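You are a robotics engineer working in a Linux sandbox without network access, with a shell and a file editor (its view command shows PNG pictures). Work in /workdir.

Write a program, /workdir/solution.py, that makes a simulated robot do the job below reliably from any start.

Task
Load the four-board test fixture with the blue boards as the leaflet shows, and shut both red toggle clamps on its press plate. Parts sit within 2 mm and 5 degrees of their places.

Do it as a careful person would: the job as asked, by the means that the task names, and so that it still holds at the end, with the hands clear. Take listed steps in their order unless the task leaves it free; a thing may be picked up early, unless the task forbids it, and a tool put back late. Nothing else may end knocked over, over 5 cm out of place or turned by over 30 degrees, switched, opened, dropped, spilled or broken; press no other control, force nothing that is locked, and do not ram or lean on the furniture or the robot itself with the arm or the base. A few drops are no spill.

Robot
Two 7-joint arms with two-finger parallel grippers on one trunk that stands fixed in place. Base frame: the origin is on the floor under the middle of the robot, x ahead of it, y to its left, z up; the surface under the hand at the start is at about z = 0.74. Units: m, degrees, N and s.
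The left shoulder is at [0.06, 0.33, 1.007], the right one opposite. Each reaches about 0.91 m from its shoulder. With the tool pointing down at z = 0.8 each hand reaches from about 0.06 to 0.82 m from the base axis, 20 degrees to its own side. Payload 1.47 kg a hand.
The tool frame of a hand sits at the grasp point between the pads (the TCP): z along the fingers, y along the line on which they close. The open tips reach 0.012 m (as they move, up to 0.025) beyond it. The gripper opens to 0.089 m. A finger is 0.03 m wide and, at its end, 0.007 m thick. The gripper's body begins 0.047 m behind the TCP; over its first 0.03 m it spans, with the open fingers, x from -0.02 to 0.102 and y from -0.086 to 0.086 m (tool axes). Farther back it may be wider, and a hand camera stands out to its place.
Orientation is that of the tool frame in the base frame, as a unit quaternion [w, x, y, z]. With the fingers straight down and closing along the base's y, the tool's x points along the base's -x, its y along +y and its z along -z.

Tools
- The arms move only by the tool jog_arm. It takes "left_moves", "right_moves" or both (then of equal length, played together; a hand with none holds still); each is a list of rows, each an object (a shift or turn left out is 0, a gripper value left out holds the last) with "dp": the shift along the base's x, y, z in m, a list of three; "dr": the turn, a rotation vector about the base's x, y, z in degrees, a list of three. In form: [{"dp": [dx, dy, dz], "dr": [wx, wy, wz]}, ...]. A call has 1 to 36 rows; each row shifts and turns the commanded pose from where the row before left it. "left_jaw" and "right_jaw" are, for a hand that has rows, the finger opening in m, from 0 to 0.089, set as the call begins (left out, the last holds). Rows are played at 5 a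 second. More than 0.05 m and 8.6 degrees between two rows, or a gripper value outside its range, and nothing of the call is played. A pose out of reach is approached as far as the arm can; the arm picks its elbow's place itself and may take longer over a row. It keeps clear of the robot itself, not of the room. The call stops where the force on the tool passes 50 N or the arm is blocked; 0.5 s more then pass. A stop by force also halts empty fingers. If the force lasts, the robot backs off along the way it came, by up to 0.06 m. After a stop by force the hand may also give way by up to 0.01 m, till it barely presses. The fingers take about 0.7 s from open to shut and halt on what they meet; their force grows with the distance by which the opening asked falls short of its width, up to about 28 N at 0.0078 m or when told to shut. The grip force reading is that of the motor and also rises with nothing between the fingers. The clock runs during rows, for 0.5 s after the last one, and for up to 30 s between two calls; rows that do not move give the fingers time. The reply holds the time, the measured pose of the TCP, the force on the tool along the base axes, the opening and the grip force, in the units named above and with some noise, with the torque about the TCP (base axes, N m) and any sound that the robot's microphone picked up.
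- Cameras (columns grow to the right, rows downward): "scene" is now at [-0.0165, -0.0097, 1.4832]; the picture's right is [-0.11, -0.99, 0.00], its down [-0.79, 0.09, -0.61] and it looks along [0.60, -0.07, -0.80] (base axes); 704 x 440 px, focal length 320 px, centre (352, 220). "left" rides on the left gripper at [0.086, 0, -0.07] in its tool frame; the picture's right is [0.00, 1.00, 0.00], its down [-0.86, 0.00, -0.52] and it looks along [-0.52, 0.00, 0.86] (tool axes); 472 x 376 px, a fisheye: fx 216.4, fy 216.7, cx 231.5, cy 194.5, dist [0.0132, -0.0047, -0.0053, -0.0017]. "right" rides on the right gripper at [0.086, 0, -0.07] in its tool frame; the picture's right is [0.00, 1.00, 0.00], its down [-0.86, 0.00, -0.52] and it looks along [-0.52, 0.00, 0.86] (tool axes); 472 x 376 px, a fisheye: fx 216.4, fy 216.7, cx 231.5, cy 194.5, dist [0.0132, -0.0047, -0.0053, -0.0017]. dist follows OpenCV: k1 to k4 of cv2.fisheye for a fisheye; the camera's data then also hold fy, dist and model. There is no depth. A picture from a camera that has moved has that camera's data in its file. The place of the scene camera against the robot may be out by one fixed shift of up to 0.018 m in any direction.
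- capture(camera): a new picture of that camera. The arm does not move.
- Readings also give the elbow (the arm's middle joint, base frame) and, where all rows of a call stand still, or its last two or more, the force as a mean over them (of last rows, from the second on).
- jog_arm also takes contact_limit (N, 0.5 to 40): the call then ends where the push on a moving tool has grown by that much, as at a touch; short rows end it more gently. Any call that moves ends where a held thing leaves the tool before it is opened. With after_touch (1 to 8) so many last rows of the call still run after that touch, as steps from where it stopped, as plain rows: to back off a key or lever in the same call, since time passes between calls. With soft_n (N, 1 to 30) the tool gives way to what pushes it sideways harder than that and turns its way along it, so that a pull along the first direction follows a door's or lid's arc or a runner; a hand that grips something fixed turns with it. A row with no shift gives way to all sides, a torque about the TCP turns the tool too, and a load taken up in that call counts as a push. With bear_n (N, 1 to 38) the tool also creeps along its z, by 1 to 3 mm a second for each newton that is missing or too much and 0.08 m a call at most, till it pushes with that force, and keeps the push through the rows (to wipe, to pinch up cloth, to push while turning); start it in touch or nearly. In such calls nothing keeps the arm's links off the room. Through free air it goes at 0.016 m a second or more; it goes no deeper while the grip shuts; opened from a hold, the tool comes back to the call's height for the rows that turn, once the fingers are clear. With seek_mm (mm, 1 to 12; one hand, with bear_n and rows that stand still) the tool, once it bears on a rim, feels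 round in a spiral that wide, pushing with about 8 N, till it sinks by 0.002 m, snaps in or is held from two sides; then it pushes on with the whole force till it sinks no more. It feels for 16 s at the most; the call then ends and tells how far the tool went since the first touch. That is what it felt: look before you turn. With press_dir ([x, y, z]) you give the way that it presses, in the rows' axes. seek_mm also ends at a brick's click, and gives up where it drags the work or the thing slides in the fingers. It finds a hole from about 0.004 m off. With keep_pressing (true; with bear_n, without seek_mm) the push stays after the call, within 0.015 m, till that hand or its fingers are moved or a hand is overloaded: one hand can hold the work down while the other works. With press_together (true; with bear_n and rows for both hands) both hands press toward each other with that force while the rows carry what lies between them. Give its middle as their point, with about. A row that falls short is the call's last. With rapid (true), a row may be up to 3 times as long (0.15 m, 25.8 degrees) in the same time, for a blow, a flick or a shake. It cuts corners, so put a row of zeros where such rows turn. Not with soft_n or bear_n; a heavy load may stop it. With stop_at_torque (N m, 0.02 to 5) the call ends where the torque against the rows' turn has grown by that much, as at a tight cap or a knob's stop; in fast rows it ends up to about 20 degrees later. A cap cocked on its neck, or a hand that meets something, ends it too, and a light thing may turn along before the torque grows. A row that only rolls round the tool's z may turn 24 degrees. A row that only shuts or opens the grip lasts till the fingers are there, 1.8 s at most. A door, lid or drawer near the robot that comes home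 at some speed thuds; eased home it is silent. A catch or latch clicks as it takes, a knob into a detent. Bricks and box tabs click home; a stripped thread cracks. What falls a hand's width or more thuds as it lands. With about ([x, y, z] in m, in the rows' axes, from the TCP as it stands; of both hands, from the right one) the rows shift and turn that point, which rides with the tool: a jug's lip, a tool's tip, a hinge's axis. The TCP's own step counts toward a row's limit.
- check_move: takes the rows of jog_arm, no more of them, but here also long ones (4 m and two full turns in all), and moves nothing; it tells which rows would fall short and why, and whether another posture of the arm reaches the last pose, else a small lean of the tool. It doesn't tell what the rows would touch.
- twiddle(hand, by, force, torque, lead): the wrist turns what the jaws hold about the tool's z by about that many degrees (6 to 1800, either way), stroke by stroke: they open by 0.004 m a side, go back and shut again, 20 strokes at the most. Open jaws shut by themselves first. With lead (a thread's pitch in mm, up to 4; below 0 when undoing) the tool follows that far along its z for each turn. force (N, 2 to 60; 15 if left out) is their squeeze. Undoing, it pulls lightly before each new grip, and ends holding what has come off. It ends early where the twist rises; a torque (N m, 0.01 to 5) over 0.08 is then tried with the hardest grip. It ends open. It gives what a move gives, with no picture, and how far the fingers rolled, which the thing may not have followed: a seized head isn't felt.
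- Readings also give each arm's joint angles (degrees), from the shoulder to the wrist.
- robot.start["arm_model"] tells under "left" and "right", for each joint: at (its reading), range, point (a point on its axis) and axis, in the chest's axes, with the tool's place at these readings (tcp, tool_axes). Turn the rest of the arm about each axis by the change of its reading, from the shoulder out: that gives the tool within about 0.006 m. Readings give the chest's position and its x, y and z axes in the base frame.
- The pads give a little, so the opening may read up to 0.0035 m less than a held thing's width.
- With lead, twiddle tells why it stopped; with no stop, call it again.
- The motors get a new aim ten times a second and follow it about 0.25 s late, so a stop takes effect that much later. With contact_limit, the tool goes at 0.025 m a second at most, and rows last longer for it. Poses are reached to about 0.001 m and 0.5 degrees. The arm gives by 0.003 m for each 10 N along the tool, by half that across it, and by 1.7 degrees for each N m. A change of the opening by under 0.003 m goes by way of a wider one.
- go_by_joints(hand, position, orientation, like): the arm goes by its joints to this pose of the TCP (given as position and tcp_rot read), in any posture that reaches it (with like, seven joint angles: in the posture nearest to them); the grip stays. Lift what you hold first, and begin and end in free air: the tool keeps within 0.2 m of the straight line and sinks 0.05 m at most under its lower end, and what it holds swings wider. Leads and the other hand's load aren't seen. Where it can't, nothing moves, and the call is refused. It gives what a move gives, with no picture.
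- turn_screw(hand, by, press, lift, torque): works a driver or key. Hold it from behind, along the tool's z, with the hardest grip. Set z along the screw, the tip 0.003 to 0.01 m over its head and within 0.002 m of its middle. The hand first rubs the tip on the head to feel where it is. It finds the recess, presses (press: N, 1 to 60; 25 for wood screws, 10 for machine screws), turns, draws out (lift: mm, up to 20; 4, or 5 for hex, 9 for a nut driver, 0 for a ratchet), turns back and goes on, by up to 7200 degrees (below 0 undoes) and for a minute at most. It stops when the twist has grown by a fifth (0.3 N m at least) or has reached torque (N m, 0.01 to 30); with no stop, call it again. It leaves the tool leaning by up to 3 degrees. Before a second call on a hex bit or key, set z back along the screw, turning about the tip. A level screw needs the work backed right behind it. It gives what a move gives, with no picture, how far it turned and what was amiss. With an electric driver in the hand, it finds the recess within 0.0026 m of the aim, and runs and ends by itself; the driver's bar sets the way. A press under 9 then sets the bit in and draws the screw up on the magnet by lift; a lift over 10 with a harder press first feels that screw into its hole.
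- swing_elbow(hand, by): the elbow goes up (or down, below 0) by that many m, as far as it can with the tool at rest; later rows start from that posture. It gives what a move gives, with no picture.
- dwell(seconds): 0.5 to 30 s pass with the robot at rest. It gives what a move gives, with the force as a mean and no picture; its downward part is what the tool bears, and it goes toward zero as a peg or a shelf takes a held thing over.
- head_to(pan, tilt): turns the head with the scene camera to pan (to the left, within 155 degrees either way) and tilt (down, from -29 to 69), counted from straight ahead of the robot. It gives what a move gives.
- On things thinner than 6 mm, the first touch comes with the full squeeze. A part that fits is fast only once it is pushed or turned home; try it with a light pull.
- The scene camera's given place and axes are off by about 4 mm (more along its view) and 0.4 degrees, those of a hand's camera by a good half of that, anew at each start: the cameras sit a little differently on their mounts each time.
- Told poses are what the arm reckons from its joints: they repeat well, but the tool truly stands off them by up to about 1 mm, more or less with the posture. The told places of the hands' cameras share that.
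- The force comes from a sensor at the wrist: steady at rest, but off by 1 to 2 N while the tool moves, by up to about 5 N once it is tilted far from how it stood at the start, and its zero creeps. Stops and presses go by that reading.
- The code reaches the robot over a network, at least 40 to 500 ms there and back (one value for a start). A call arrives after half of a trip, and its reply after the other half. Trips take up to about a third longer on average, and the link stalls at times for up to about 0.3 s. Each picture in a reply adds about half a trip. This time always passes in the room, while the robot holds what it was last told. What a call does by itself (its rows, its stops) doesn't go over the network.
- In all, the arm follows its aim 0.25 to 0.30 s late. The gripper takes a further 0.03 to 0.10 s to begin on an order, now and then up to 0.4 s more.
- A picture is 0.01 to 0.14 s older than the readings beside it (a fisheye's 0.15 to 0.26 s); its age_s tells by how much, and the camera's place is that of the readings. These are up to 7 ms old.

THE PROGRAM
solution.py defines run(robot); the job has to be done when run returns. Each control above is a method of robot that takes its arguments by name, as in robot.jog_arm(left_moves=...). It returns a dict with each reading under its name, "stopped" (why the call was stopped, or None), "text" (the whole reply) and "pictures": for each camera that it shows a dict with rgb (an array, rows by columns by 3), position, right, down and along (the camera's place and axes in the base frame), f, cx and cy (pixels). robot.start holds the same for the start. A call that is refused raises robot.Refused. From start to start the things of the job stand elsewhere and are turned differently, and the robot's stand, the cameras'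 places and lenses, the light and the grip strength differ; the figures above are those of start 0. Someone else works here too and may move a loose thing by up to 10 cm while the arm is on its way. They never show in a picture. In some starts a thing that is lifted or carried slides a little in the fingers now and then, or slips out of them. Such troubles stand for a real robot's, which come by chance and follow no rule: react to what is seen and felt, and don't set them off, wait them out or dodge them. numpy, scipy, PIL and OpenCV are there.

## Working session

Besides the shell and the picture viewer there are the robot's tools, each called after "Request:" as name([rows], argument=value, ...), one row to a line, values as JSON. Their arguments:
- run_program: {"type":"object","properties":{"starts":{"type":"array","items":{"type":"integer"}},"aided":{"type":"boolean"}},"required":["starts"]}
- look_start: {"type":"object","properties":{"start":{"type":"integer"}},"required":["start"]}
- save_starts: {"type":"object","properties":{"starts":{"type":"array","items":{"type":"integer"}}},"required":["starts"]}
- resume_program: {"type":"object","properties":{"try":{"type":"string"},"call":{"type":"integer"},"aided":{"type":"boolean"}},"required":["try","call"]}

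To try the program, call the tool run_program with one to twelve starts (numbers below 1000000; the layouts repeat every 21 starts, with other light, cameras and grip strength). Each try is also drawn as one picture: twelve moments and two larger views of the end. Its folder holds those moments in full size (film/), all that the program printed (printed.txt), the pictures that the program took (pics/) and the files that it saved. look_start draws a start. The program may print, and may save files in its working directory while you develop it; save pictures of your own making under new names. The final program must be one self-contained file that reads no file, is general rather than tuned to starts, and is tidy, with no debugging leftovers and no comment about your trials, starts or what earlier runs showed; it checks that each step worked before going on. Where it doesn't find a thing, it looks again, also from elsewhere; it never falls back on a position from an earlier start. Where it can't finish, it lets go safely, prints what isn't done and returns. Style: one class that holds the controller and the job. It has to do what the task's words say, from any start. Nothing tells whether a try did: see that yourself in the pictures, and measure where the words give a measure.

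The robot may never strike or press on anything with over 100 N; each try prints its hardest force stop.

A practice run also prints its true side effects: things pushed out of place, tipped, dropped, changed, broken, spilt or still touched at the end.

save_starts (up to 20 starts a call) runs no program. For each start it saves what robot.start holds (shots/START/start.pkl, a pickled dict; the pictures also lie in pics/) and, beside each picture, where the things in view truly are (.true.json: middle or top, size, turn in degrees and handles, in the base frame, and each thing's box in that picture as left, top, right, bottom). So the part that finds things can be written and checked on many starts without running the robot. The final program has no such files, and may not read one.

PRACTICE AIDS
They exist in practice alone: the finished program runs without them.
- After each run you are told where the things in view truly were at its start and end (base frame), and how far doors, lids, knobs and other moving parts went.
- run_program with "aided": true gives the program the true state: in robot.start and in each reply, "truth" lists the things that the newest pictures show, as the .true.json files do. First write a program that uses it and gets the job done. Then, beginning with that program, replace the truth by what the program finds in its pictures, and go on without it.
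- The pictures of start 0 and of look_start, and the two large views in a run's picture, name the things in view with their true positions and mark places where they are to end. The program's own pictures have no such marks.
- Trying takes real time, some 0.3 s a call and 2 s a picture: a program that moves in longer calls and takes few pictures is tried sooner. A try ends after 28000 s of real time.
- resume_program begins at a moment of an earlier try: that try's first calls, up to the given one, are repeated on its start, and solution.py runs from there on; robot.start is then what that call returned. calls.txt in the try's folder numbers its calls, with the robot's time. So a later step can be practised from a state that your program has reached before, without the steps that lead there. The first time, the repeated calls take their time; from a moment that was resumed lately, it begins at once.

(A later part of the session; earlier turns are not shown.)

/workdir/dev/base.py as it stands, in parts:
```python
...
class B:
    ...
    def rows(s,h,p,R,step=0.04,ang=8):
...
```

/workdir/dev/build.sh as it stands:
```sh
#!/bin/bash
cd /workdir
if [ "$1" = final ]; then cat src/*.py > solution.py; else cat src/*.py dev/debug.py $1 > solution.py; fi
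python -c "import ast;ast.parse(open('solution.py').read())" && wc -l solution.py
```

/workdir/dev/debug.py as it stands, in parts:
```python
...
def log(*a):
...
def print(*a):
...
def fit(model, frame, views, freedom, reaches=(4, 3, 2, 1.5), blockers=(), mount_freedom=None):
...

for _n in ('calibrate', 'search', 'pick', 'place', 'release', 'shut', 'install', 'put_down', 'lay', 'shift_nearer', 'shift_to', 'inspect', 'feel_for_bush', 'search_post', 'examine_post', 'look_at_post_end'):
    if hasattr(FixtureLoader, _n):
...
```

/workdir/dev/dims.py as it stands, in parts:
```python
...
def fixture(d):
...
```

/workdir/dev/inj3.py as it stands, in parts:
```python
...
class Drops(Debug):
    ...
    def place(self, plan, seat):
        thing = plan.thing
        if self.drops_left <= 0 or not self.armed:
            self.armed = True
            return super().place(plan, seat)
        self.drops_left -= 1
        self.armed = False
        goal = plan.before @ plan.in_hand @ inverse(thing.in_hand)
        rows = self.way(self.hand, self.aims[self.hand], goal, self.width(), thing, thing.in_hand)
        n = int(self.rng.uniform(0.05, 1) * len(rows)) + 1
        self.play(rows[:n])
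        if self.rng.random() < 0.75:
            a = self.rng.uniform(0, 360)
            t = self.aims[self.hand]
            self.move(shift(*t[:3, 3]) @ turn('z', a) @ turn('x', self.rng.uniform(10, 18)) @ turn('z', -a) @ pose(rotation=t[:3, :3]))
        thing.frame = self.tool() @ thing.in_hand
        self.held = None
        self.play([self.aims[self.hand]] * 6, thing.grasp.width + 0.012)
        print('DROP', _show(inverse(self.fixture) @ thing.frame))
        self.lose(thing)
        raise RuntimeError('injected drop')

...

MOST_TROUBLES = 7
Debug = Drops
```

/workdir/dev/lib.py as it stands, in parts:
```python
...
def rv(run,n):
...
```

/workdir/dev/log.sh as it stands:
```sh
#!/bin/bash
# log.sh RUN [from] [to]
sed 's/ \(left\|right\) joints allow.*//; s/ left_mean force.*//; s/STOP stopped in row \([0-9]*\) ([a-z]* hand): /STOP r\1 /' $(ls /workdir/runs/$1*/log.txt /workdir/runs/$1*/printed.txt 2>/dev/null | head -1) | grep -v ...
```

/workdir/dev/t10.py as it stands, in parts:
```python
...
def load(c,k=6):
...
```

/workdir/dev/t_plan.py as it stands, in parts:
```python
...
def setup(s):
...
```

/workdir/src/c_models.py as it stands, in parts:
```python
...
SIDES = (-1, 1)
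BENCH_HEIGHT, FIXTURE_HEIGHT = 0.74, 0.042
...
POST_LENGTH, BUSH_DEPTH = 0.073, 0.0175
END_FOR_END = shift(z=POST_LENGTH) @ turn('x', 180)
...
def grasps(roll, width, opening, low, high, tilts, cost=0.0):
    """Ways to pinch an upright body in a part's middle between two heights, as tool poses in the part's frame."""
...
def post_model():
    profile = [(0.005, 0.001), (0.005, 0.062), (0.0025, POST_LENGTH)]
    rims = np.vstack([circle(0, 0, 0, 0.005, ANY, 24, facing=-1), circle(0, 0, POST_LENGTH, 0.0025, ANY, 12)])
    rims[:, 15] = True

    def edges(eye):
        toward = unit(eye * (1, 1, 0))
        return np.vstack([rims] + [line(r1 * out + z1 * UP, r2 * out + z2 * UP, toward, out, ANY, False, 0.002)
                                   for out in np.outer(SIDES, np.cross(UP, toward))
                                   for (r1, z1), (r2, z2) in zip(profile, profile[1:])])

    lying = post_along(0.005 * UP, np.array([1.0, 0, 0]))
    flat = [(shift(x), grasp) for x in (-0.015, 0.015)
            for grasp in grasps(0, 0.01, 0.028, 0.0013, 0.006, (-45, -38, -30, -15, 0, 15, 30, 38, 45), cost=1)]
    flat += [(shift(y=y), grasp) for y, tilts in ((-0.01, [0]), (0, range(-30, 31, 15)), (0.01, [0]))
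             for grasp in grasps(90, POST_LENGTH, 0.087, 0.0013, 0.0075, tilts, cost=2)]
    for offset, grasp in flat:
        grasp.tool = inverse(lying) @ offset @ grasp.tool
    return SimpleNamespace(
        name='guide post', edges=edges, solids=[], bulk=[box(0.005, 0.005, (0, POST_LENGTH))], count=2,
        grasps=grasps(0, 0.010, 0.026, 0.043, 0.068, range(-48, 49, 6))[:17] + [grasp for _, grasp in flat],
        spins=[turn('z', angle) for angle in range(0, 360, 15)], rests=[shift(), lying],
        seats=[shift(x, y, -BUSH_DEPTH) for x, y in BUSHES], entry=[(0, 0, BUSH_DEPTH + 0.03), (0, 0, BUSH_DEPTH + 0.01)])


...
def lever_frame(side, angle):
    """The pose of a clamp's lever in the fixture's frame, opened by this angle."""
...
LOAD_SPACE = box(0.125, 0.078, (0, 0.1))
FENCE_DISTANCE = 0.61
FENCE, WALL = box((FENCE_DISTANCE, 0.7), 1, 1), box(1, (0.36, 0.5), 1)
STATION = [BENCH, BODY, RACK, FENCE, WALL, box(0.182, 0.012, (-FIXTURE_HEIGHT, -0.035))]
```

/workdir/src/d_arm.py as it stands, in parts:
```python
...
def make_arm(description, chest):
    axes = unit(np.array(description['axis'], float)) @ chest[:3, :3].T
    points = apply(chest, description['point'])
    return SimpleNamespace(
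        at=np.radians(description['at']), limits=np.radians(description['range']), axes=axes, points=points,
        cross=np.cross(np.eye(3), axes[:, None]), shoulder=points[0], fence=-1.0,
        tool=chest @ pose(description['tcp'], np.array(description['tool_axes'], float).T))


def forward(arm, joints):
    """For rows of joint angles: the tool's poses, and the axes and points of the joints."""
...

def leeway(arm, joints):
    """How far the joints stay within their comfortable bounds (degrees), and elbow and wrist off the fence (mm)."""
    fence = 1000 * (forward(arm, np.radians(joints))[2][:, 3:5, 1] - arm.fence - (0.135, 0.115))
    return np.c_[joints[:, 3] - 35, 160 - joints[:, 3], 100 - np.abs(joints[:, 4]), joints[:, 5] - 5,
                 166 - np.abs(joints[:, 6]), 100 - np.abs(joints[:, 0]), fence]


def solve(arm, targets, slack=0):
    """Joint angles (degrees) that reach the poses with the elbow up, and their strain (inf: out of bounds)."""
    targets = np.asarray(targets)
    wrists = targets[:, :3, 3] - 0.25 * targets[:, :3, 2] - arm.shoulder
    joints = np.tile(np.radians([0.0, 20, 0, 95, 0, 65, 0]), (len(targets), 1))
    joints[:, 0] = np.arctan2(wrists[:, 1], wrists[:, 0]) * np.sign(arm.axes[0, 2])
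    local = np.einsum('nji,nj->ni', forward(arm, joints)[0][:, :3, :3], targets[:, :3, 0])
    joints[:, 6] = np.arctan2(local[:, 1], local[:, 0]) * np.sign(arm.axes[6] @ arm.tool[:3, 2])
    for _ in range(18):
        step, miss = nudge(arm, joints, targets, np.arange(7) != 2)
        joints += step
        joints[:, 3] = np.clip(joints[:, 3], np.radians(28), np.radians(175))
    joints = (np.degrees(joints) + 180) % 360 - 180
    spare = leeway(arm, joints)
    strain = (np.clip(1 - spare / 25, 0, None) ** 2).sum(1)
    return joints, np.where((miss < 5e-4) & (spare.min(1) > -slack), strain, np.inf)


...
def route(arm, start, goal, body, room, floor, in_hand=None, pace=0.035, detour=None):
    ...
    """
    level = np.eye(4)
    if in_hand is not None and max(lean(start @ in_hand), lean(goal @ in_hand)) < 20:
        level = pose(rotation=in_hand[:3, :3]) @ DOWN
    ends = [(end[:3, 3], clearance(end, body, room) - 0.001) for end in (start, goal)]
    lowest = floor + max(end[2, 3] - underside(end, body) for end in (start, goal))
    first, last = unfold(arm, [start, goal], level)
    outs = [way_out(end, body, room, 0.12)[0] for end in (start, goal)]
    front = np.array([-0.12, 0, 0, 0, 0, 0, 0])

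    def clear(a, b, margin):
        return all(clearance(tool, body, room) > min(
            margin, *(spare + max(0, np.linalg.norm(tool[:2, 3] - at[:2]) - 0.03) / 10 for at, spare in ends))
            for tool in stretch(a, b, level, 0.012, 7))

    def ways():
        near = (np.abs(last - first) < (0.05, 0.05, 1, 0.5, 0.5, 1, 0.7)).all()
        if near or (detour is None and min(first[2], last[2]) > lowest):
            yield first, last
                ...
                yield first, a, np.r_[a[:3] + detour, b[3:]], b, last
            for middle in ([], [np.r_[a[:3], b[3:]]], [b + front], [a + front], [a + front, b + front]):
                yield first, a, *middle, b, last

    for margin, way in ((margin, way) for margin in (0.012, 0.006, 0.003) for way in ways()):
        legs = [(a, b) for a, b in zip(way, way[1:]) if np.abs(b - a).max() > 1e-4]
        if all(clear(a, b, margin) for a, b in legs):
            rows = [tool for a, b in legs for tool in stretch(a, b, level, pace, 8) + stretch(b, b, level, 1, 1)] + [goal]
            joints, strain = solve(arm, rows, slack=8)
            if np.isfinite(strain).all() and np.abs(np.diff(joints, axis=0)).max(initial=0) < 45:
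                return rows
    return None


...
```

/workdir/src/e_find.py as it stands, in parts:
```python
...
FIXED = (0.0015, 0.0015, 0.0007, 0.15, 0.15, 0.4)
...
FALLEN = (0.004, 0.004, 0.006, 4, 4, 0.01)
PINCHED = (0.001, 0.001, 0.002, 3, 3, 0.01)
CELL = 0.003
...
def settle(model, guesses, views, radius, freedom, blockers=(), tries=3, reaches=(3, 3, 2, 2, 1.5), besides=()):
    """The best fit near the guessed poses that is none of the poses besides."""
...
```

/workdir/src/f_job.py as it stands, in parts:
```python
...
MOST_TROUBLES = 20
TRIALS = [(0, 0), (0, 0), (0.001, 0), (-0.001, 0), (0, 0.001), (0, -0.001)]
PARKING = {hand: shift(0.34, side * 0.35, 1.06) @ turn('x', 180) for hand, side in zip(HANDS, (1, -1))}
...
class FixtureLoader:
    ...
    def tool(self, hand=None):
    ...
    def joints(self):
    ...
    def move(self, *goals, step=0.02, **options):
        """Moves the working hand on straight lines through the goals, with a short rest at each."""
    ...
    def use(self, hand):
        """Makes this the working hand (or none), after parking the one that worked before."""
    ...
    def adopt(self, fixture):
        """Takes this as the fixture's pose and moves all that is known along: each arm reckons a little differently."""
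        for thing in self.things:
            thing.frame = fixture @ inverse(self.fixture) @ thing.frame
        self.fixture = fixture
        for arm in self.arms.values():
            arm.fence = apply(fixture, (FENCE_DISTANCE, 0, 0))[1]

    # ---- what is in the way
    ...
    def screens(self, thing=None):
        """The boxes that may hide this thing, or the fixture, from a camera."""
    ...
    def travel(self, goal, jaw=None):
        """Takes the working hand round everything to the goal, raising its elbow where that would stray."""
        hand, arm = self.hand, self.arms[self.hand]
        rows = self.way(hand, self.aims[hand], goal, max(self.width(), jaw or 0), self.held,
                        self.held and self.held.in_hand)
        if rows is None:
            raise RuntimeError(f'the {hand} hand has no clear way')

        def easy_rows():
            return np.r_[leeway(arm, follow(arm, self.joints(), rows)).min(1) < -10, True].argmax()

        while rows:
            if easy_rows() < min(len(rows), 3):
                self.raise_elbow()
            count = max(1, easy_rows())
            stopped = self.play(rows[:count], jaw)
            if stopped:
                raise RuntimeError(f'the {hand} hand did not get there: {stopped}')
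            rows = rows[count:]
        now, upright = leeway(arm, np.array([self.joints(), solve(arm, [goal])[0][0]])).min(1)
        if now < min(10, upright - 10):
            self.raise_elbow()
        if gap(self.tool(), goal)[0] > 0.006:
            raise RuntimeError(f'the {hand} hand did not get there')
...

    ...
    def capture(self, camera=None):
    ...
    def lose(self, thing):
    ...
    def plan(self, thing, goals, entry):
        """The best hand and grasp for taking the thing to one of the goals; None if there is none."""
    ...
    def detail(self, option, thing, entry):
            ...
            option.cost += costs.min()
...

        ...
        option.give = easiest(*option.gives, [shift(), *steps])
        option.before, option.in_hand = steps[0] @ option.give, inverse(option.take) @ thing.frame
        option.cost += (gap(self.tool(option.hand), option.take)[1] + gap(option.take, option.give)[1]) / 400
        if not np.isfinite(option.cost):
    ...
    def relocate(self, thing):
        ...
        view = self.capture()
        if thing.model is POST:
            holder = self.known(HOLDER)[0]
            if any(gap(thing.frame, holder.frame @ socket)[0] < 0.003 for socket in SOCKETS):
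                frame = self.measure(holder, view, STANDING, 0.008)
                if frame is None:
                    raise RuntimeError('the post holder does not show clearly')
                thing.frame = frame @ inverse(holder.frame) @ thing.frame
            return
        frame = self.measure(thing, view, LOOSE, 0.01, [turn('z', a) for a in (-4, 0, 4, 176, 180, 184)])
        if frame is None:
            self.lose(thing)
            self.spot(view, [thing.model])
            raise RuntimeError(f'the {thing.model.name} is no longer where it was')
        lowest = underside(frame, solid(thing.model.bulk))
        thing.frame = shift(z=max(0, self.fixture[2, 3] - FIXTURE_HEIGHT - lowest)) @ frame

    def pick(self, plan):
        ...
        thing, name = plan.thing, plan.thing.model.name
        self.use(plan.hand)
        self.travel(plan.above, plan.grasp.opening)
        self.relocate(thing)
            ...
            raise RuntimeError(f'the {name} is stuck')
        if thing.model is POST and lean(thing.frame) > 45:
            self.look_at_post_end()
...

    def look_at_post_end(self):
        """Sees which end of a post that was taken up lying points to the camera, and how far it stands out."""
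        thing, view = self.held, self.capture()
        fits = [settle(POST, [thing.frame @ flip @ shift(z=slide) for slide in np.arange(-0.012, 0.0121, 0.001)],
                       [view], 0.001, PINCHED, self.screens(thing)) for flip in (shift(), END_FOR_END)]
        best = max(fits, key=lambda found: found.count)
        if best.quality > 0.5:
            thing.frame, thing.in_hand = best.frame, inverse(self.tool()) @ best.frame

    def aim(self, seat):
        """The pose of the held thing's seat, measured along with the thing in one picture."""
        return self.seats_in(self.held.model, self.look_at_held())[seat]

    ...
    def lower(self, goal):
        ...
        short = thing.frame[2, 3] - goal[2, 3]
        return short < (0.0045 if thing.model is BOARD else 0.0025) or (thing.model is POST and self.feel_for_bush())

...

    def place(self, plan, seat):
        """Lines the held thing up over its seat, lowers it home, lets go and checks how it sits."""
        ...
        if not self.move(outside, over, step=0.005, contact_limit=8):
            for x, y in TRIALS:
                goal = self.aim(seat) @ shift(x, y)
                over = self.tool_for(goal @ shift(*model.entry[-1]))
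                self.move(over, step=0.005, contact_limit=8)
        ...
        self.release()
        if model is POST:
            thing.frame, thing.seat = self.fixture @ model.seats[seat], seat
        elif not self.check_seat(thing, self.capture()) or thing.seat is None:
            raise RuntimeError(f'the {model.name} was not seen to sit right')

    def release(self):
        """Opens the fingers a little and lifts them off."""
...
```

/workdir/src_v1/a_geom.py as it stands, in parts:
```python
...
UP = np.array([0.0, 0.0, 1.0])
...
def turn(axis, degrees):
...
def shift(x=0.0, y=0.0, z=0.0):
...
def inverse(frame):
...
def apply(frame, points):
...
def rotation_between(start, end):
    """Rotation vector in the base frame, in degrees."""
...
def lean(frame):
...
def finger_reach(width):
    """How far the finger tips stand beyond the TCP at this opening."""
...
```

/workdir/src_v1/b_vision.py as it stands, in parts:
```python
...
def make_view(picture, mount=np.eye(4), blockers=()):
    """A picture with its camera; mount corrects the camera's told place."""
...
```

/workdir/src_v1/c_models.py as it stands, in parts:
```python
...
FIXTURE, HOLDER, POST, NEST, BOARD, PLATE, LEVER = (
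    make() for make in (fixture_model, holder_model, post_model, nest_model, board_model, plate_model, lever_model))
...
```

View /workdir/pics/m.png

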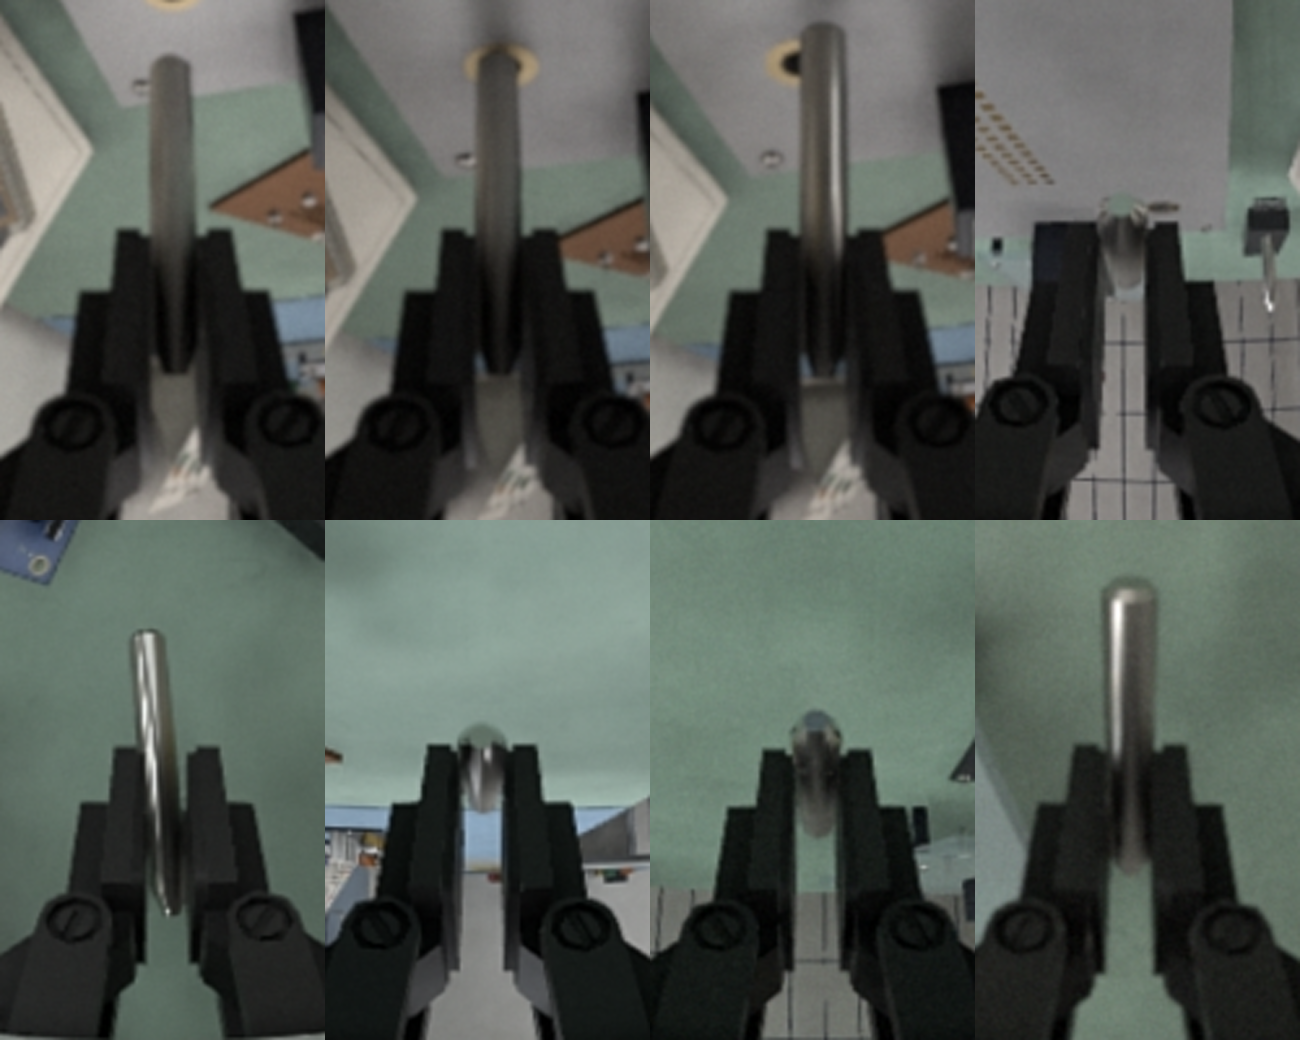

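```bash
cd /workdir && grep -c feel_for runs/0{09,10,11}*/log.txt | grep -v ':0'; W=170 dev/log.sh 014_start52 148 210 | grep -v -E 'TRUTH|picture|fit fixture' | sed "s/'contact_limit'/cl/; s/the force on the tool.*//" | cut -c1-130 | awk 'NR<=22 || NR>44' | head -48; echo; W=170 dev/log.sh 014_start46 96 101 | head -14
```

```text
 #148 t405.7 jog l r5 {} -> [396.4 56.1 815.2] w27.9 F[0.7, 0.7, 0.9]
== inspect (call 148)
== install guide post (call 148)
== pick guide post (call 148)
 #149 t414.9 jog l r36 {'left_jaw': 0.028} -> [396.8 12.7 816.8] w27.9 F[-0.3, 0.7, -1.3]
 #150 t415.8 jog l r1 {'left_jaw': 0.028} -> [396.9 12.8 817.1] w27.9 F[-0.4, 0.6, -1.0]
 #152 t419.5 jog l r12 {cl: 6} -> [397.4 12.8 770.9] w27.9 F[-0.6, -0.1, -0.6]
 #153 t421.1 jog l r2 {'left_jaw': 0} -> [397.5 12.7 771.2] w9.9 F[-0.2, 0.1, -0.8]
 #154 t423.9 jog l r10 {cl: 20} -> [397.6 12.4 816.4] w9.9 F[-0.4, 0.1, -1.1]
== look_at_post_end (call 154)
 fit guide post v[41] q0.56 n24 [395.8 61.6 790.4] yaw -97.23 lean 89.51 moved [-0.7 -0.8 18.6] [-0.1 1.3 -0. ]
 fit guide post v[41] q0.63 n22 [398.1 -0.5 791.9] yaw -90.53 lean 92.60 moved [-0.3 -0.3 16.2] [ 0.6 0.8 -0. ]
== place guide post (call 155)
 #156 t432.8 jog l r36 {} -> [640.6 17.7 914.8] w9.9 F[0.9, 0.8, 0.7]
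 #157 t436.4 jog l r14 {} -> [688.7 18.5 861. ] w9.9 F[1.4, 0.8, 1.6]
 #159 t439.0 jog l r7 {cl: 8} -> [689.1 20. 841.9] w9.9 F[1.7, 0.6, 1.2]
 #161 t440.6 jog l r2 {cl: 8} -> [689.1 20. 842.2] w9.9 F[1.7, 0.5, 1.6]
 #162 t443.7 jog l r11 {cl: 12} -> [692.5 16.4 834.6] w9.9 F[0.1, 1.4, 0.6] the left forearm leant on something, up to 46 N= harde
== feel_for_bush (call 163)
 #164 t445.9 jog l r3 {'bear_n': 12, 'seek_mm': 5, 'press_dir': [0, 0, -1]} -> [692.2 13.3 822.7] w9.9 F[0.6, 4.3, -5.7] STOP r3 t
 #165 t447.2 jog l r2 {} -> [693.2 10.7 832.4] w9.9 F[0.3, 0.7, 1.7] hardest press of base, trunk or arm so far=69 N stops so far=
 #166 t449.2 jog l r6 {cl: 5} -> [690.3 10.4 832.5] w9.9 F[1.6, 1.1, 1.3] hardest press of base, trunk or arm so far=69 N stops so
 #192 t522.8 jog l r2 {} -> [685. 25.6 826.1] w9.9 F[2.3, -0.6, 5.5] hardest press of base, trunk or arm so far=69 N stops so far=
 #193 t524.5 jog l r5 {cl: 5} -> [681.9 26.7 826.3] w9.9 F[2.9, 0.8, 5.9] hardest press of base, trunk or arm so far=69 N stops so
 #194 t526.3 jog l r5 {} -> [684.6 26.1 826. ] w9.9 F[-0.8, 1.7, 10.4] hardest press of base, trunk or arm so far=69 N stops so fa
 #195 t527.7 jog l r3 {} -> [689.9 23.4 836.1] w9.9 F[1.7, 0.9, 1.3] hardest press of base, trunk or arm so far=69 N stops so far=
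 #197 t529.4 jog l r2 {cl: 8} -> [690.6 22.8 835.6] w9.9 F[1.2, 0.8, 0.8] hardest press of base, trunk or arm so far=69 N stops so
 #198 t532.1 jog l r11 {cl: 12} -> [691.2 21.4 822.7] w9.9 F[1.3, 1.0, 1.0] STOP r10 
== feel_for_bush (call 199)
 #200 t538.9 jog l r3 {'bear_n': 12, 'seek_mm': 5, 'press_dir': [0, 0, -1]} -> [696.5 19.2 814.1] w9.9 F[1.1, 1.0, 1.9] STOP r3 th
 #201 t540.1 jog l r2 {} -> [696.4 20. 815.1] w9.9 F[1.5, 0.7, 0.9] the left forearm leant on something, up to 9 N= hardest press 
 #202 t541.9 jog l r5 {cl: 5} -> [692.2 19.9 815.4] w9.9 F[1.5, 1.2, 1.4] hardest press of base, trunk or arm so far=69 N stops so
 #203 t543.6 jog l r5 {} -> [696.6 19.7 814.2] w9.9 F[1.5, 0.9, 1.2] the left forearm leant on something, up to 5 N= hardest press
 #204 t545.3 jog l r4 {} -> [690.9 21.2 840.4] w9.9 F[1.5, 1.2, 0.7] the left forearm leant on something, up to 5 N= hardest press
 #206 t546.9 jog l r2 {cl: 8} -> [689.3 21.3 840.3] w9.9 F[1.7, 0.7, 1.1] hardest press of base, trunk or arm so far=69 N stops so
 #207 t549.9 jog l r11 {cl: 12} -> [689.8 21.2 814.2] w9.9 F[1.5, 0.6, 1.2] the left forearm leant on something, up to 7 N= hardes
== release (call 208)
 #209 t551.7 jog l r2 {'left_jaw': 0.028} -> [689.6 21. 814.4] w27.9 F[1.7, 1.3, 1.8] the left forearm leant on something, up to 1
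 #210 t553.5 jog l r5 {} -> [688.9 21. 857.3] w27.9 F[1.6, 1.1, 1.2] the left forearm leant on something, up to 8 N= hardest press
The fixture is loaded and both clamps are shut.
cpu 80.275359768

 #96 t297.6 jog r r2 {'right_jaw': 0} -> [ 701.3 -230.2 812.6] w10.1 F[0.7, 0.2, 0.1]
 #97 t300.4 jog r r10 {'contact_limit': 20} -> [ 701.4 -230.1 857.5] w10.1 F[0.6, -0.1, -0.6]
 #98 t303.8 jog r r6 {} -> [ 701. -230.2 911.9] w10.1 F[1.1, -0.2, -1.3]
 #99 t305.0 jog r r4 {} -> [ 701. -230.7 912. ] w10.1 F[0.6, -0.2, -1.1] right hand out of reach, approached as far as the arm can=row 2 (row 2: the arm is stretched; sho
 #100 t307.2 jog r r6 {'right_jaw': 0.022} -> [ 701.1 -230.6 912.4] w21.6 F[0.7, -0.2, -0.3] heard=thud
DROP [176.9 56.4 57.7] yaw 90.02 lean 3.47
Trouble: injected drop.
== search_post (call 100)
Trouble: the right hand has no clear way.
== search_post (call 100)
Trouble: the right hand has no clear way.
== search_post (call 100)
Trouble: the right hand has no clear way.
== search_post (call 100)grep: runs/009*/log.txt: No such file or directory
```

```bash
cd /workdir && cat > dev/t15.py <<'E'
exec(open('dev/t_plan.py').read().split("if __name__")[0])
import re
L=setup(10); arm=L.arms['left']; print(L.fixture[:3,3])
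J={}
for line in open('runs/014_start52/log.txt'):
    m=re.match(r'  #(\d+) .* j\[([-0-9 ]+)\]',line)
    if m: J[int(m[1])]=np.array(m[2].split(),float)
tip=apply(L.fixture@lever_frame(-1,58),0.078*UP); bar=apply(L.fixture,(-.145,0,.107))
def seg(p,a,b): t=np.clip((p-a)@(b-a)/((b-a)@(b-a)),0,1); return np.linalg.norm(a+t*(b-a)-p),t
for n in (157,159,162,207):
    fr,ax,pt=forward(arm,np.radians([J[n]])); pt=pt[0]
    print(n,J[n]); print(pt[3:].round(3).tolist(), fr[0,:3,3].round(3))
    print('  tip',tip,seg(tip,pt[3],pt[5]),seg(tip,pt[5],pt[6]),'bar',seg(bar,pt[3],pt[5]),seg(bar,pt[5],pt[6]), 'in tool',apply(inverse(fr[0]),tip),apply(inverse(fr[0]),bar))
E
python dev/t15.py; grep -h -o 'the [a-z]* [a-z ]* leant on[^=]*' runs/0*/log.txt runs/0*/printed.txt | sort | uniq -c | head -20;  grep -l 'leant on' runs/0*/log.txt runs/0*/printed.txt; grep -c feel_for runs/01[01]*/log.txt runs/009*/printed.txt| grep -v ':0'
```

```text
[0.638 0.1   0.782]
157 [-30.  76.  72.  82. -22.  43. -71.]
[[0.335, 0.431, 1.062], [0.617, 0.233, 0.994], [0.617, 0.233, 0.994], [0.689, 0.141, 0.955]] [0.691 0.022 0.864]
  tip [0.638  0.3011 0.8683] (np.float64(0.14424700385719613), np.float64(1.0)) (np.float64(0.1442402159010657), np.float64(0.011348704885411882)) bar (np.float64(0.10748804813515611), np.float64(1.0)) (np.float64(0.10105509866102527), np.float64(0.29704109112014626)) in tool [-0.1658  0.0506 -0.2249] [-0.1153  0.051  -0.1928]
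159 [-30.  78.  71.  82. -22.  42. -73.]
[[0.336, 0.432, 1.051], [0.616, 0.235, 0.972], [0.616, 0.235, 0.972], [0.689, 0.144, 0.932]] [0.69  0.025 0.842]
  tip [0.638  0.3011 0.8683] (np.float64(0.12515996228970083), np.float64(1.0)) (np.float64(0.12515996228970083), np.float64(0.0)) bar (np.float64(0.08677161877578718), np.float64(1.0)) (np.float64(0.0802899647651184), np.float64(0.26686690523850504)) in tool [-0.1452  0.051  -0.2372] [-0.0949  0.0511 -0.2046]
162 [-29.  80.  71.  81. -22.  41. -74.]
[[0.339, 0.428, 1.041], [0.617, 0.229, 0.959], [0.617, 0.229, 0.959], [0.691, 0.139, 0.92]] [0.692 0.017 0.833]
  tip [0.638  0.3011 0.8683] (np.float64(0.1175832687385653), np.float64(0.9922117903241678)) (np.float64(0.1176150678035882), np.float64(0.0)) bar (np.float64(0.0747666946101896), np.float64(1.0)) (np.float64(0.0710461247792336), np.float64(0.18889309557717693)) in tool [-0.1366  0.0519 -0.2524] [-0.0871  0.0522 -0.2188]
207 [-28.  78.  67.  81. -17.  40. -77.]
[[0.34, 0.424, 1.048], [0.616, 0.231, 0.95], [0.616, 0.231, 0.95], [0.691, 0.144, 0.905]] [0.692 0.024 0.816]
  tip [0.638  0.3011 0.8683] (np.float64(0.10995351776402584), np.float64(1.0)) (np.float64(0.10995351776402584), np.float64(0.0)) bar (np.float64(0.06637343668594796), np.float64(1.0)) (np.float64(0.06132154897012986), np.float64(0.205981049475644)) in tool [-0.1244  0.051  -0.2543] [-0.0743  0.0518 -0.2216]
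      1 the commanded pose is now the measured one the left forearm leant on something, up to 100 N
      1 the commanded pose is now the measured one the right forearm leant on something, up to 18 N
      1 the commanded pose is now the measured one the right forearm leant on something, up to 22 N
      1 the commanded pose is now the measured one the right forearm leant on something, up to 23 N
      1 the commanded pose is now the measured one the right forearm leant on something, up to 24 N
      1 the commanded pose is now the measured one the right forearm leant on something, up to 31 N
      1 the commanded pose is now the measured one the right forearm leant on something, up to 33 N
      1 the commanded pose is now the measured one the right forearm leant on something, up to 39 N
      1 the commanded pose is now the measured one the right forearm leant on something, up to 40 N
      1 the commanded pose is now the measured one the right forearm leant on something, up to 43 N
      1 the commanded pose is now the measured one the right forearm leant on something, up to 48 N
      1 the commanded pose is now the measured one the right forearm leant on something, up to 52 N
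      1 the commanded pose is now the measured one the right forearm leant on something, up to 64 N
      1 the commanded pose is now the measured one the right forearm leant on something, up to 69 N
      1 the left forearm leant on something, up to 10 N
      1 the left forearm leant on something, up to 15 N
      1 the left forearm leant on something, up to 46 N
      3 the left forearm leant on something, up to 5 N
      1 the left forearm leant on something, up to 53 N
      1 the left forearm leant on something, up to 56 N
runs/010_start10/log.txt
runs/010_start11/log.txt
runs/010_start16/log.txt
runs/014_start52/log.txt
```

```bash
cd /workdir && cat > dev/t16.py <<'E'
exec(open('dev/lib.py').read())
def respin(ih):
    a=inverse(ih)[:3,1]; return ih@turn('z',np.degrees(np.arctan2(a[1],a[0]))-90)
def est(v,ih,flip,swings=(0,)):
    pinch=shift(z=apply(inverse(ih),0.018*UP)[2]); fr=v.tool@ih
    g=[fr@pinch@turn('x',k)@turn('y',w)@inverse(pinch)@shift(z=d)@flip for k in (-4,-2,0,2,4) for w in swings for d in np.arange(-.012,.0121,.0015)]
    return settle(POST,g,[v],1e-4,(2e-4,0.001,0.002,2,0.2,0.01),[],4,(3,2,2,1.5))
if __name__=='__main__':
  seen=0
  for f in sorted(glob.glob('runs/01[014]*/v*.pkl')):
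    d=pickle.load(open(f,'rb'))
    if not d.get('held') or d['held'][0]!='guide post' or d['camera']=='scene': continue
    run,n=f.split('/')[1],int(f[-7:-4]); v=rv(run+'/..//'+run,n) if 0 else None
    v=make_view(d['picture'],d['mount'],d['blockers']); v.tool=d['tool']; ih=d['held'][1]
    if abs(ih[1,2])>.5: continue
    ih=respin(ih); tilt=np.degrees(np.arctan2(-ih[0,2],-ih[2,2]))
    seen+=1
    if abs(tilt)<40 and seen%4: continue
    if -110<tilt<-15 or tilt>110 or tilt<-110 and 0: continue
    a,b=est(v,ih,shift()),est(v,ih,END_FOR_END); dd=inverse(v.tool@ih)@a.frame
    print(run[2:3],run[9:],n,f'tilt {tilt:.0f} q {a.quality:.2f}/{b.quality:.2f} n {a.count}/{b.count} d',np.round(dd[:3,3]*1e3,1),f'skew {rotation_between(np.eye(4),dd)[0]:.1f}')
E
time python dev/t16.py
```

```text
0 16 14 tilt -6 q 0.56/0.43 n 18/16 d [0.1 0.8 6.9] skew 2.3
1 17 15 tilt -12 q 0.50/0.52 n 22/16 d [ 0.   4.  -5.7] skew 3.6
1 19 9 tilt 42 q 0.83/0.85 n 49/45 d [ 0.1 -0.1  1.6] skew -0.0
1 19 10 tilt 42 q 0.85/0.75 n 52/40 d [ 0.1 -0.2  0.1] skew -0.2
1 19 11 tilt 42 q 0.61/0.73 n 31/33 d [ 0.1 -0.3 10.1] skew 0.1
1 19 13 tilt -6 q 0.72/0.84 n 26/31 d [-0.  -0.2  0.1] skew -0.3
1 22 15 tilt 0 q 0.48/0.60 n 21/24 d [ 0.1 -0.2 -3.7] skew -0.3
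1 31 9 tilt 42 q 0.75/0.70 n 46/37 d [ 0.1  0.4 -0.1] skew -0.2
1 31 10 tilt 42 q 0.77/0.69 n 47/37 d [-0.1  0.9  1.1] skew 0.7
1 31 11 tilt 42 q 0.73/0.67 n 37/31 d [0.1 0.7 9.4] skew 0.8
1 31 13 tilt -6 q 0.82/0.71 n 32/32 d [0.  0.9 3.5] skew 0.9
4 43 23 tilt 30 q 0.82/0.76 n 50/39 d [ 0.1 -0.1 -0.4] skew -0.2
4 43 38 tilt 6 q 0.65/0.51 n 37/25 d [-0.1 -0.4 -9.9] skew 0.1
4 44 25 tilt 30 q 0.93/0.76 n 53/39 d [ 0.1 -0.5  1.6] skew -0.3
4 44 31 tilt 45 q 0.90/0.76 n 44/34 d [ 0.  -3.9 -1.8] skew -4.7
4 45 25 tilt -12 q 0.66/0.69 n 19/24 d [ 0.1 -0.8  2.4] skew -1.3
4 46 23 tilt -12 q 0.87/0.64 n 34/21 d [ -0.1  -0.6 -10.4] skew -0.7
4 46 27 tilt -12 q 0.76/0.82 n 32/31 d [-0.1 -0.4 -8.8] skew 0.3
4 47 24 tilt 30 q 0.92/0.79 n 55/48 d [-0.1  0.6 -1.4] skew 0.5
4 47 28 tilt 30 q 0.58/0.53 n 31/25 d [-0.1 -0.   5.9] skew -0.1
4 52 37 tilt 91 q 0.81/0.60 n 44/26 d [-0.   0.6  0.8] skew -0.4
real	0m15.225s
user	0m14.504s
sys	0m0.470s
```

```bash
cd /workdir && python - <<'E'
p='src/c_models.py'; s=open(p).read()
old=s[s.index("    flat = [(shift(x), grasp) for x in (-0.015"):s.index("    for offset, grasp in flat:")]
s=s.replace(old,'''    flat = [(shift(x), grasp) for x in (-0.03, -0.015, 0, 0.015, 0.03)
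            for grasp in grasps(0, 0.01, 0.028, 0.0013, 0.006, (0, 15, 30, 38, 45), cost=1 + 20 * abs(x))]
    flat += [(shift(y=y), grasp) for y, tilts in ((-0.01, [0]), (0, range(-30, 31, 15)), (0.01, [0]))
             for grasp in grasps(90, POST_LENGTH, 0.087, 0.0013, 0.0075, tilts, cost=2.5)]
''')
s=s.replace("entry=[(0, 0, BUSH_DEPTH + 0.03), (0, 0, BUSH_DEPTH + 0.01)])","entry=[(0, 0, BUSH_DEPTH + 0.03), (0, 0, BUSH_DEPTH + 0.016)])")
s=s.replace("FENCE_DISTANCE = 0.61\n","CLAMP_TOPS = [(side * x, 0, z) for side in SIDES for x, z in ((0.145, 0.107), (0.204, 0.09))]\nFENCE_DISTANCE = 0.61\n")
open(p,'w').write(s)

p='src/d_arm.py'; s=open(p).read()
s=s.replace("shoulder=points[0], fence=-1.0,","shoulder=points[0], fence=-1.0, peaks=np.zeros((1, 3)),")
old=s[s.index("def leeway"):s.index("def solve")]
s=s.replace(old,'''def leeway(arm, joints):
    """How far the joints stay within their comfortable bounds (degrees), and the links off the room (mm)."""
    elbow, _, wrist, flange = np.moveaxis(forward(arm, np.radians(joints))[2][:, 3:], 1, 0)
    links = np.stack([(elbow + 3 * wrist) / 4, wrist, (wrist + flange) / 2, flange], 1)
    peaks = np.linalg.norm(links[:, :, None] - arm.peaks, axis=-1).min((1, 2))
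    room = np.c_[elbow[:, 1] - arm.fence - 0.135, wrist[:, 1] - arm.fence - 0.115, peaks - 0.092,
                 links[..., 2].min(1) - BENCH_HEIGHT - 0.15]
    return np.c_[joints[:, 3] - 35, 160 - joints[:, 3], 100 - np.abs(joints[:, 4]), joints[:, 5] - 5,
                 166 - np.abs(joints[:, 6]), 100 - np.abs(joints[:, 0]), 1000 * room]


''')
s=s.replace('''            joints, strain = solve(arm, rows, slack=8)
''','''            joints, strain = solve(arm, rows[min(excused, len(rows) - 1):], slack=8)
''')
s=s.replace('''    front = np.array([-0.12, 0, 0, 0, 0, 0, 0])
''','''    front = np.array([-0.12, 0, 0, 0, 0, 0, 0])
    excused = 0 if np.isfinite(solve(arm, [start], slack=4)[1][0]) else 6
''')
open(p,'w').write(s)

p='src/f_job.py'; s=open(p).read()
s=s.replace("            arm.fence = apply(fixture, (FENCE_DISTANCE, 0, 0))[1]\n","            arm.fence, arm.peaks = apply(fixture, (FENCE_DISTANCE, 0, 0))[1], apply(fixture, CLAMP_TOPS)\n")
s=s.replace("inverse(option.take) @ thing.frame\n        option.cost","inverse(option.grasp.tool)\n        option.cost")
s=s.replace('''        self.use(plan.hand)
        self.travel(plan.above''','''        thing.frame = plan.take @ plan.in_hand
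        self.use(plan.hand)
        self.travel(plan.above''')
old=s[s.index("    def look_at_post_end"):s.index("    def aim(")]
s=s.replace(old,'''    def look_at_post_end(self):
        """Sees how a post that was taken up lying sits in the fingers, and which of its ends shows."""
        thing, view = self.held, self.capture()
        pinch = shift(z=apply(inverse(thing.in_hand), finger_reach(0) * UP)[2])
        guesses = [thing.frame @ pinch @ turn('x', skew) @ inverse(pinch) @ shift(z=slide)
                   for skew in range(-6, 7, 2) for slide in np.linspace(-0.012, 0.012, 17)]
        best = max((settle(POST, [guess @ flip for guess in guesses], [view], 1e-4, PINCHED, (), 4, (3, 2, 2, 1.5))
                    for flip in (shift(), END_FOR_END)), key=lambda found: found.count)
        if best.quality > 0.55:
            thing.frame, thing.in_hand = best.frame, inverse(self.tool()) @ best.frame

''')
s=s.replace("if thing.model is POST and lean(thing.frame) > 45:","if thing.model is POST and lean(thing.frame) > 45 and plan.grasp.width < POST_LENGTH:")
old=s[s.index("        return short < (0.0045"):s.index("    def place(")]
s=s.replace(old,'''        if thing.model is POST:
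            return short < 0.005 or self.held_by_bush()
        return short < (0.0045 if thing.model is BOARD else 0.0025)

    def held_by_bush(self):
        """Whether the post is held from the side: if it has slid in the fingers, it is home early."""
        down = self.tool()
        raised = shift(z=0.003) @ down
        self.move(raised)
        inside = self.move(raised @ shift(y=0.004), step=0.001, contact_limit=4)
        self.move(raised, *[down] * bool(inside), step=0.003)
        return bool(inside)

''')
s=s.replace("TRIALS = [(0, 0), (0, 0), (0.001, 0), (-0.001, 0), (0, 0.001), (0, -0.001)]","TRIALS = [shift()] * 2 + [shift(*radius * turn('z', first + angle)[:2, 0]) for radius, first in ((0.0012, 0), (0.0022, 30))\n                          for angle in (0, 180, 60, 240, 120, 300)]")
s=s.replace('''            for x, y in TRIALS:
                goal = self.aim(seat) @ shift(x, y)
''','''            for trial in TRIALS:
                goal = self.aim(seat) @ trial
''')
s=s.replace('''        if model is POST:
            thing.frame, thing.seat = self.fixture @ model.seats[seat], seat
        elif not''','''        if model is POST:
            thing.frame, thing.seat = self.fixture @ model.seats[seat], seat
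            if fit(POST, thing.frame, [self.capture()], FIXED, (2, 1.5), self.screens(thing)).quality < 0.3:
                self.lose(thing)
                raise RuntimeError('the guide post was not seen in its bush')
        elif not''')
s=s.replace("PINCHED = (0.001, 0.001, 0.002, 3, 3, 0.01)","")
open(p,'w').write(s)
p='src/e_find.py'; s=open(p).read()
s=s.replace("PINCHED = (0.001, 0.001, 0.002, 3, 3, 0.01)","PINCHED = (0.0002, 0.001, 0.002, 2, 0.2, 0.01)")
open(p,'w').write(s)
s=open('dev/debug.py').read().replace("'feel_for_bush'","'held_by_bush'"); open('dev/debug.py','w').write(s)
s=open('dev/inj3.py').read().replace("        n = int(self.rng","        if rows is None:\n            return super().place(plan, seat)\n        n = int(self.rng").replace("if self.drops_left <= 0 or not self.armed:","if self.drops_left <= 0 or not self.armed or plan.grasp.cost:").replace("MOST_TROUBLES = 7","MOST_TROUBLES = 6")
open('dev/inj3.py','w').write(s)
E
(python dev/t_plan.py 0 1 2 3 4 5 6 7 8 9 10 > /tmp/a.txt &  python dev/t_plan.py 11 12 13 14 15 16 17 18 19 20 > /tmp/b.txt; wait); cat /tmp/a.txt /tmp/b.txt | sed 's/lever//g'
```

```text
0 [ 0.64 -0.05]:  po0r[1.0 t12] po1r[0.2 t0] ne0l[0.9 t5] bo2l[0.0 t0] bo3l[1.0 t14] bo0l[0.6 t0] bo1r[0.6 t0] pl0r[0.2 t0] l r 7.2
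1 [0.64 0.  ]:  po0r[1.4 t24] po1r[0.1 t0] ne0l[1.0 t5] bo1l[0.6 t21] bo0l[0.3 t0] bo2l[3.1 t21] bo3l[0.2 t0] pl0r[0.6 t0] l r 6.6
2 [ 0.69 -0.05]:  po0r[1.6 t30] po1r[0.6 t12] ne0l[1.0 t15] bo2l[0.4 t0] bo3l[0.6 t14] bo1r[2.6 t7] bo0r[0.8 t21] pl0r[0.5 t5] l r 7.4
3 [ 0.64 -0.05]:  po0r[1.0 t12] po1r[0.2 t0] ne0l[0.9 t5] bo2l[0.0 t0] bo0r[0.9 t14] bo1r[0.3 t7] bo3r[0.4 t0] pl0r[0.2 t0] l r 6.7
4 [ 0.64 -0.05]:  po0r[1.0 t12] po1r[0.2 t0] ne0l[0.9 t5] bo2l[0.0 t0] bo3l[0.1 t7] bo0l[0.2 t0] bo1r[2.7 t21] pl0r[0.3 t0] l r 7.5
5 [ 0.69 -0.05]:  po0r[1.6 t30] po1r[0.6 t12] ne0l[1.0 t15] bo2l[0.6 t7] bo3l[0.5 t14] bo1r[0.7 t7] bo0r[1.2 t7] pl0r[0.4 t5] l r 7.1
6 [ 0.69 -0.05]:  po0r[1.6 t30] po1r[0.6 t12] ne0l[0.8 t15] bo2l[0.2 t0] bo3l[0.4 t14] bo1r[0.7 t0] bo0r[1.1 t7] pl0r[0.3 t5] l r 4.8
7 [ 0.64 -0.05]:  po0r[1.0 t12] po1r[0.5 t0] ne0l[0.8 t5] bo2l[0.2 t0] bo3l[0.5 t7] bo0l[0.4 t0] bo1r[0.7 t7] pl0r[0.2 t0] l r 6.1
8 [ 0.69 -0.05]:  po0r[1.6 t30] po1r[0.6 t12] ne0l[0.8 t15] bo2l[0.3 t0] bo3l[0.6 t14] bo1r[1.0 t7] bo0r[1.1 t21] pl0r[0.6 t5] l r 6.0
9 [ 0.69 -0.1 ]:  po0r[1.4 t24] po1r[0.7 t12] ne0l[1.2 t20] bo2l[0.5 t7] bo3r[0.8 t0] bo1r[0.6 t0] bo0r[0.7 t7] pl0r[0.7 t0] l r 6.4
10 [0.64 0.1 ]:  po0r[2.2 t42] po1r[0.3 t6] ne0l[0.6 t0] bo1l[0.6 t14] bo0l[0.3 t7] bo2l[0.0 t0] bo3l[0.6 t0] pl0r[0.9 t10] l r 5.0
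11 [0.64 0.05]:  po0r[1.6 t30] po1r[0.3 t6] ne0l[0.4 t0] bo3l[0.5 t7] bo0l[0.5 t0] bo2r[1.8 t21] bo1r[0.3 t0] pl0r[0.8 t10] l r 10.7
12 [0.64 0.  ]:  po0r[1.4 t24] po1r[0.3 t0] ne0l[1.0 t5] bo3l[0.5 t7] bo2l[0.1 t0] bo0l[0.2 t0] bo1l[0.7 t7] pl0r[0.6 t0] l r 7.3
13 [ 0.64 -0.05]:  po0r[1.0 t12] po1r[0.2 t0] ne0l[0.8 t5] bo2l[0.3 t0] bo0l[0.3 t0] bo1r[0.7 t7] bo3r[0.2 t7] pl0r[0.5 t0] l r 7.1
14 [0.69 0.05]:  po0r[2.7 t42] po1r[0.7 t12] ne0l[1.1 t10] bo2l[0.0 t0] bo3l[0.4 t0] bo0l[0.5 t7] bo1l[1.2 t7] pl0r[1.2 t15] l r 6.9
15 [0.69 0.  ]:  po0r[2.0 t36] po1r[0.6 t12] ne0l[1.0 t10] bo2l[0.2 t0] bo3l[1.1 t28] bo0l[0.6 t7] bo1r[0.8 t7] pl0r[0.8 t5] l r 5.8
16 [0.64 0.1 ]:  po0r[2.2 t42] po1r[0.3 t6] ne0l[0.4 t0] bo0l[0.4 t14] bo2l[0.1 t0] bo1l[0.2 t0] bo3l[0.2 t0] pl0r[1.0 t10] l r 5.6
17 [ 0.69 -0.1 ]:  po0r[1.4 t24] po1r[0.7 t12] probe nest:NONE bo1r[0.3 t0] bo2r[0.5 t0] bo3r[0.2 t0] bo0r[0.5 t14] pl0r[0.3 t0] l r 5.6
18 [0.64 0.  ]:  po0r[1.4 t24] po1r[0.4 t0] ne0l[0.7 t0] bo2l[0.3 t0] bo3l[0.5 t0] bo0l[0.3 t7] bo1l[0.3 t7] pl0r[0.8 t10] l r 5.6
19 [0.64 0.1 ]:  po0r[2.2 t42] po1r[0.3 t6] ne0l[1.2 t15] bo3l[0.7 t14] bo0l[0.6 t0] bo2l[0.1 t0] bo1l[0.2 t0] pl0r[1.0 t15] l r 6.6
20 [0.69 0.05]:  po0r[2.7 t42] po1r[0.7 t12] ne0l[0.5 t5] bo2l[0.5 t0] bo3l[0.9 t0] bo0l[0.5 t7] bo1l[1.2 t21] pl0r[1.5 t20] l r 5.5
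```

```bash
cd /workdir && dev/build.sh dev/inj3.py && cat > dev/post_log.sh <<'E'
#!/bin/bash
# post_log.sh RUNDIR : condensed story of the posts
grep -A4000 -m1 'Trouble' runs/$1/log.txt | grep -E 'NOTED|Trouble|fit guide|leant|^== (pick|lay|put|shift_to|held|release)' | grep -v -E 'v\[[0-9]*, [0-9]*, [0-9]*, [0-9]*' | sed 's/ j\[[-0-9 ]*\]//; s/  */ /g; s/ moved.*//; s/ yaw [-0-9.]*//; s/fit guide post //; s/ guide post//; s/== //; s/(call \([0-9]*\))/#\1/; s/\(q[0-9.]* n[0-9]*\) .*/\1/' | cut -c1-70 | uniq | tr '\n' ';' | cut -c1-${W:-1100}; echo
E
chmod +x dev/post_log.sh
```

```text
1874 solution.py
```

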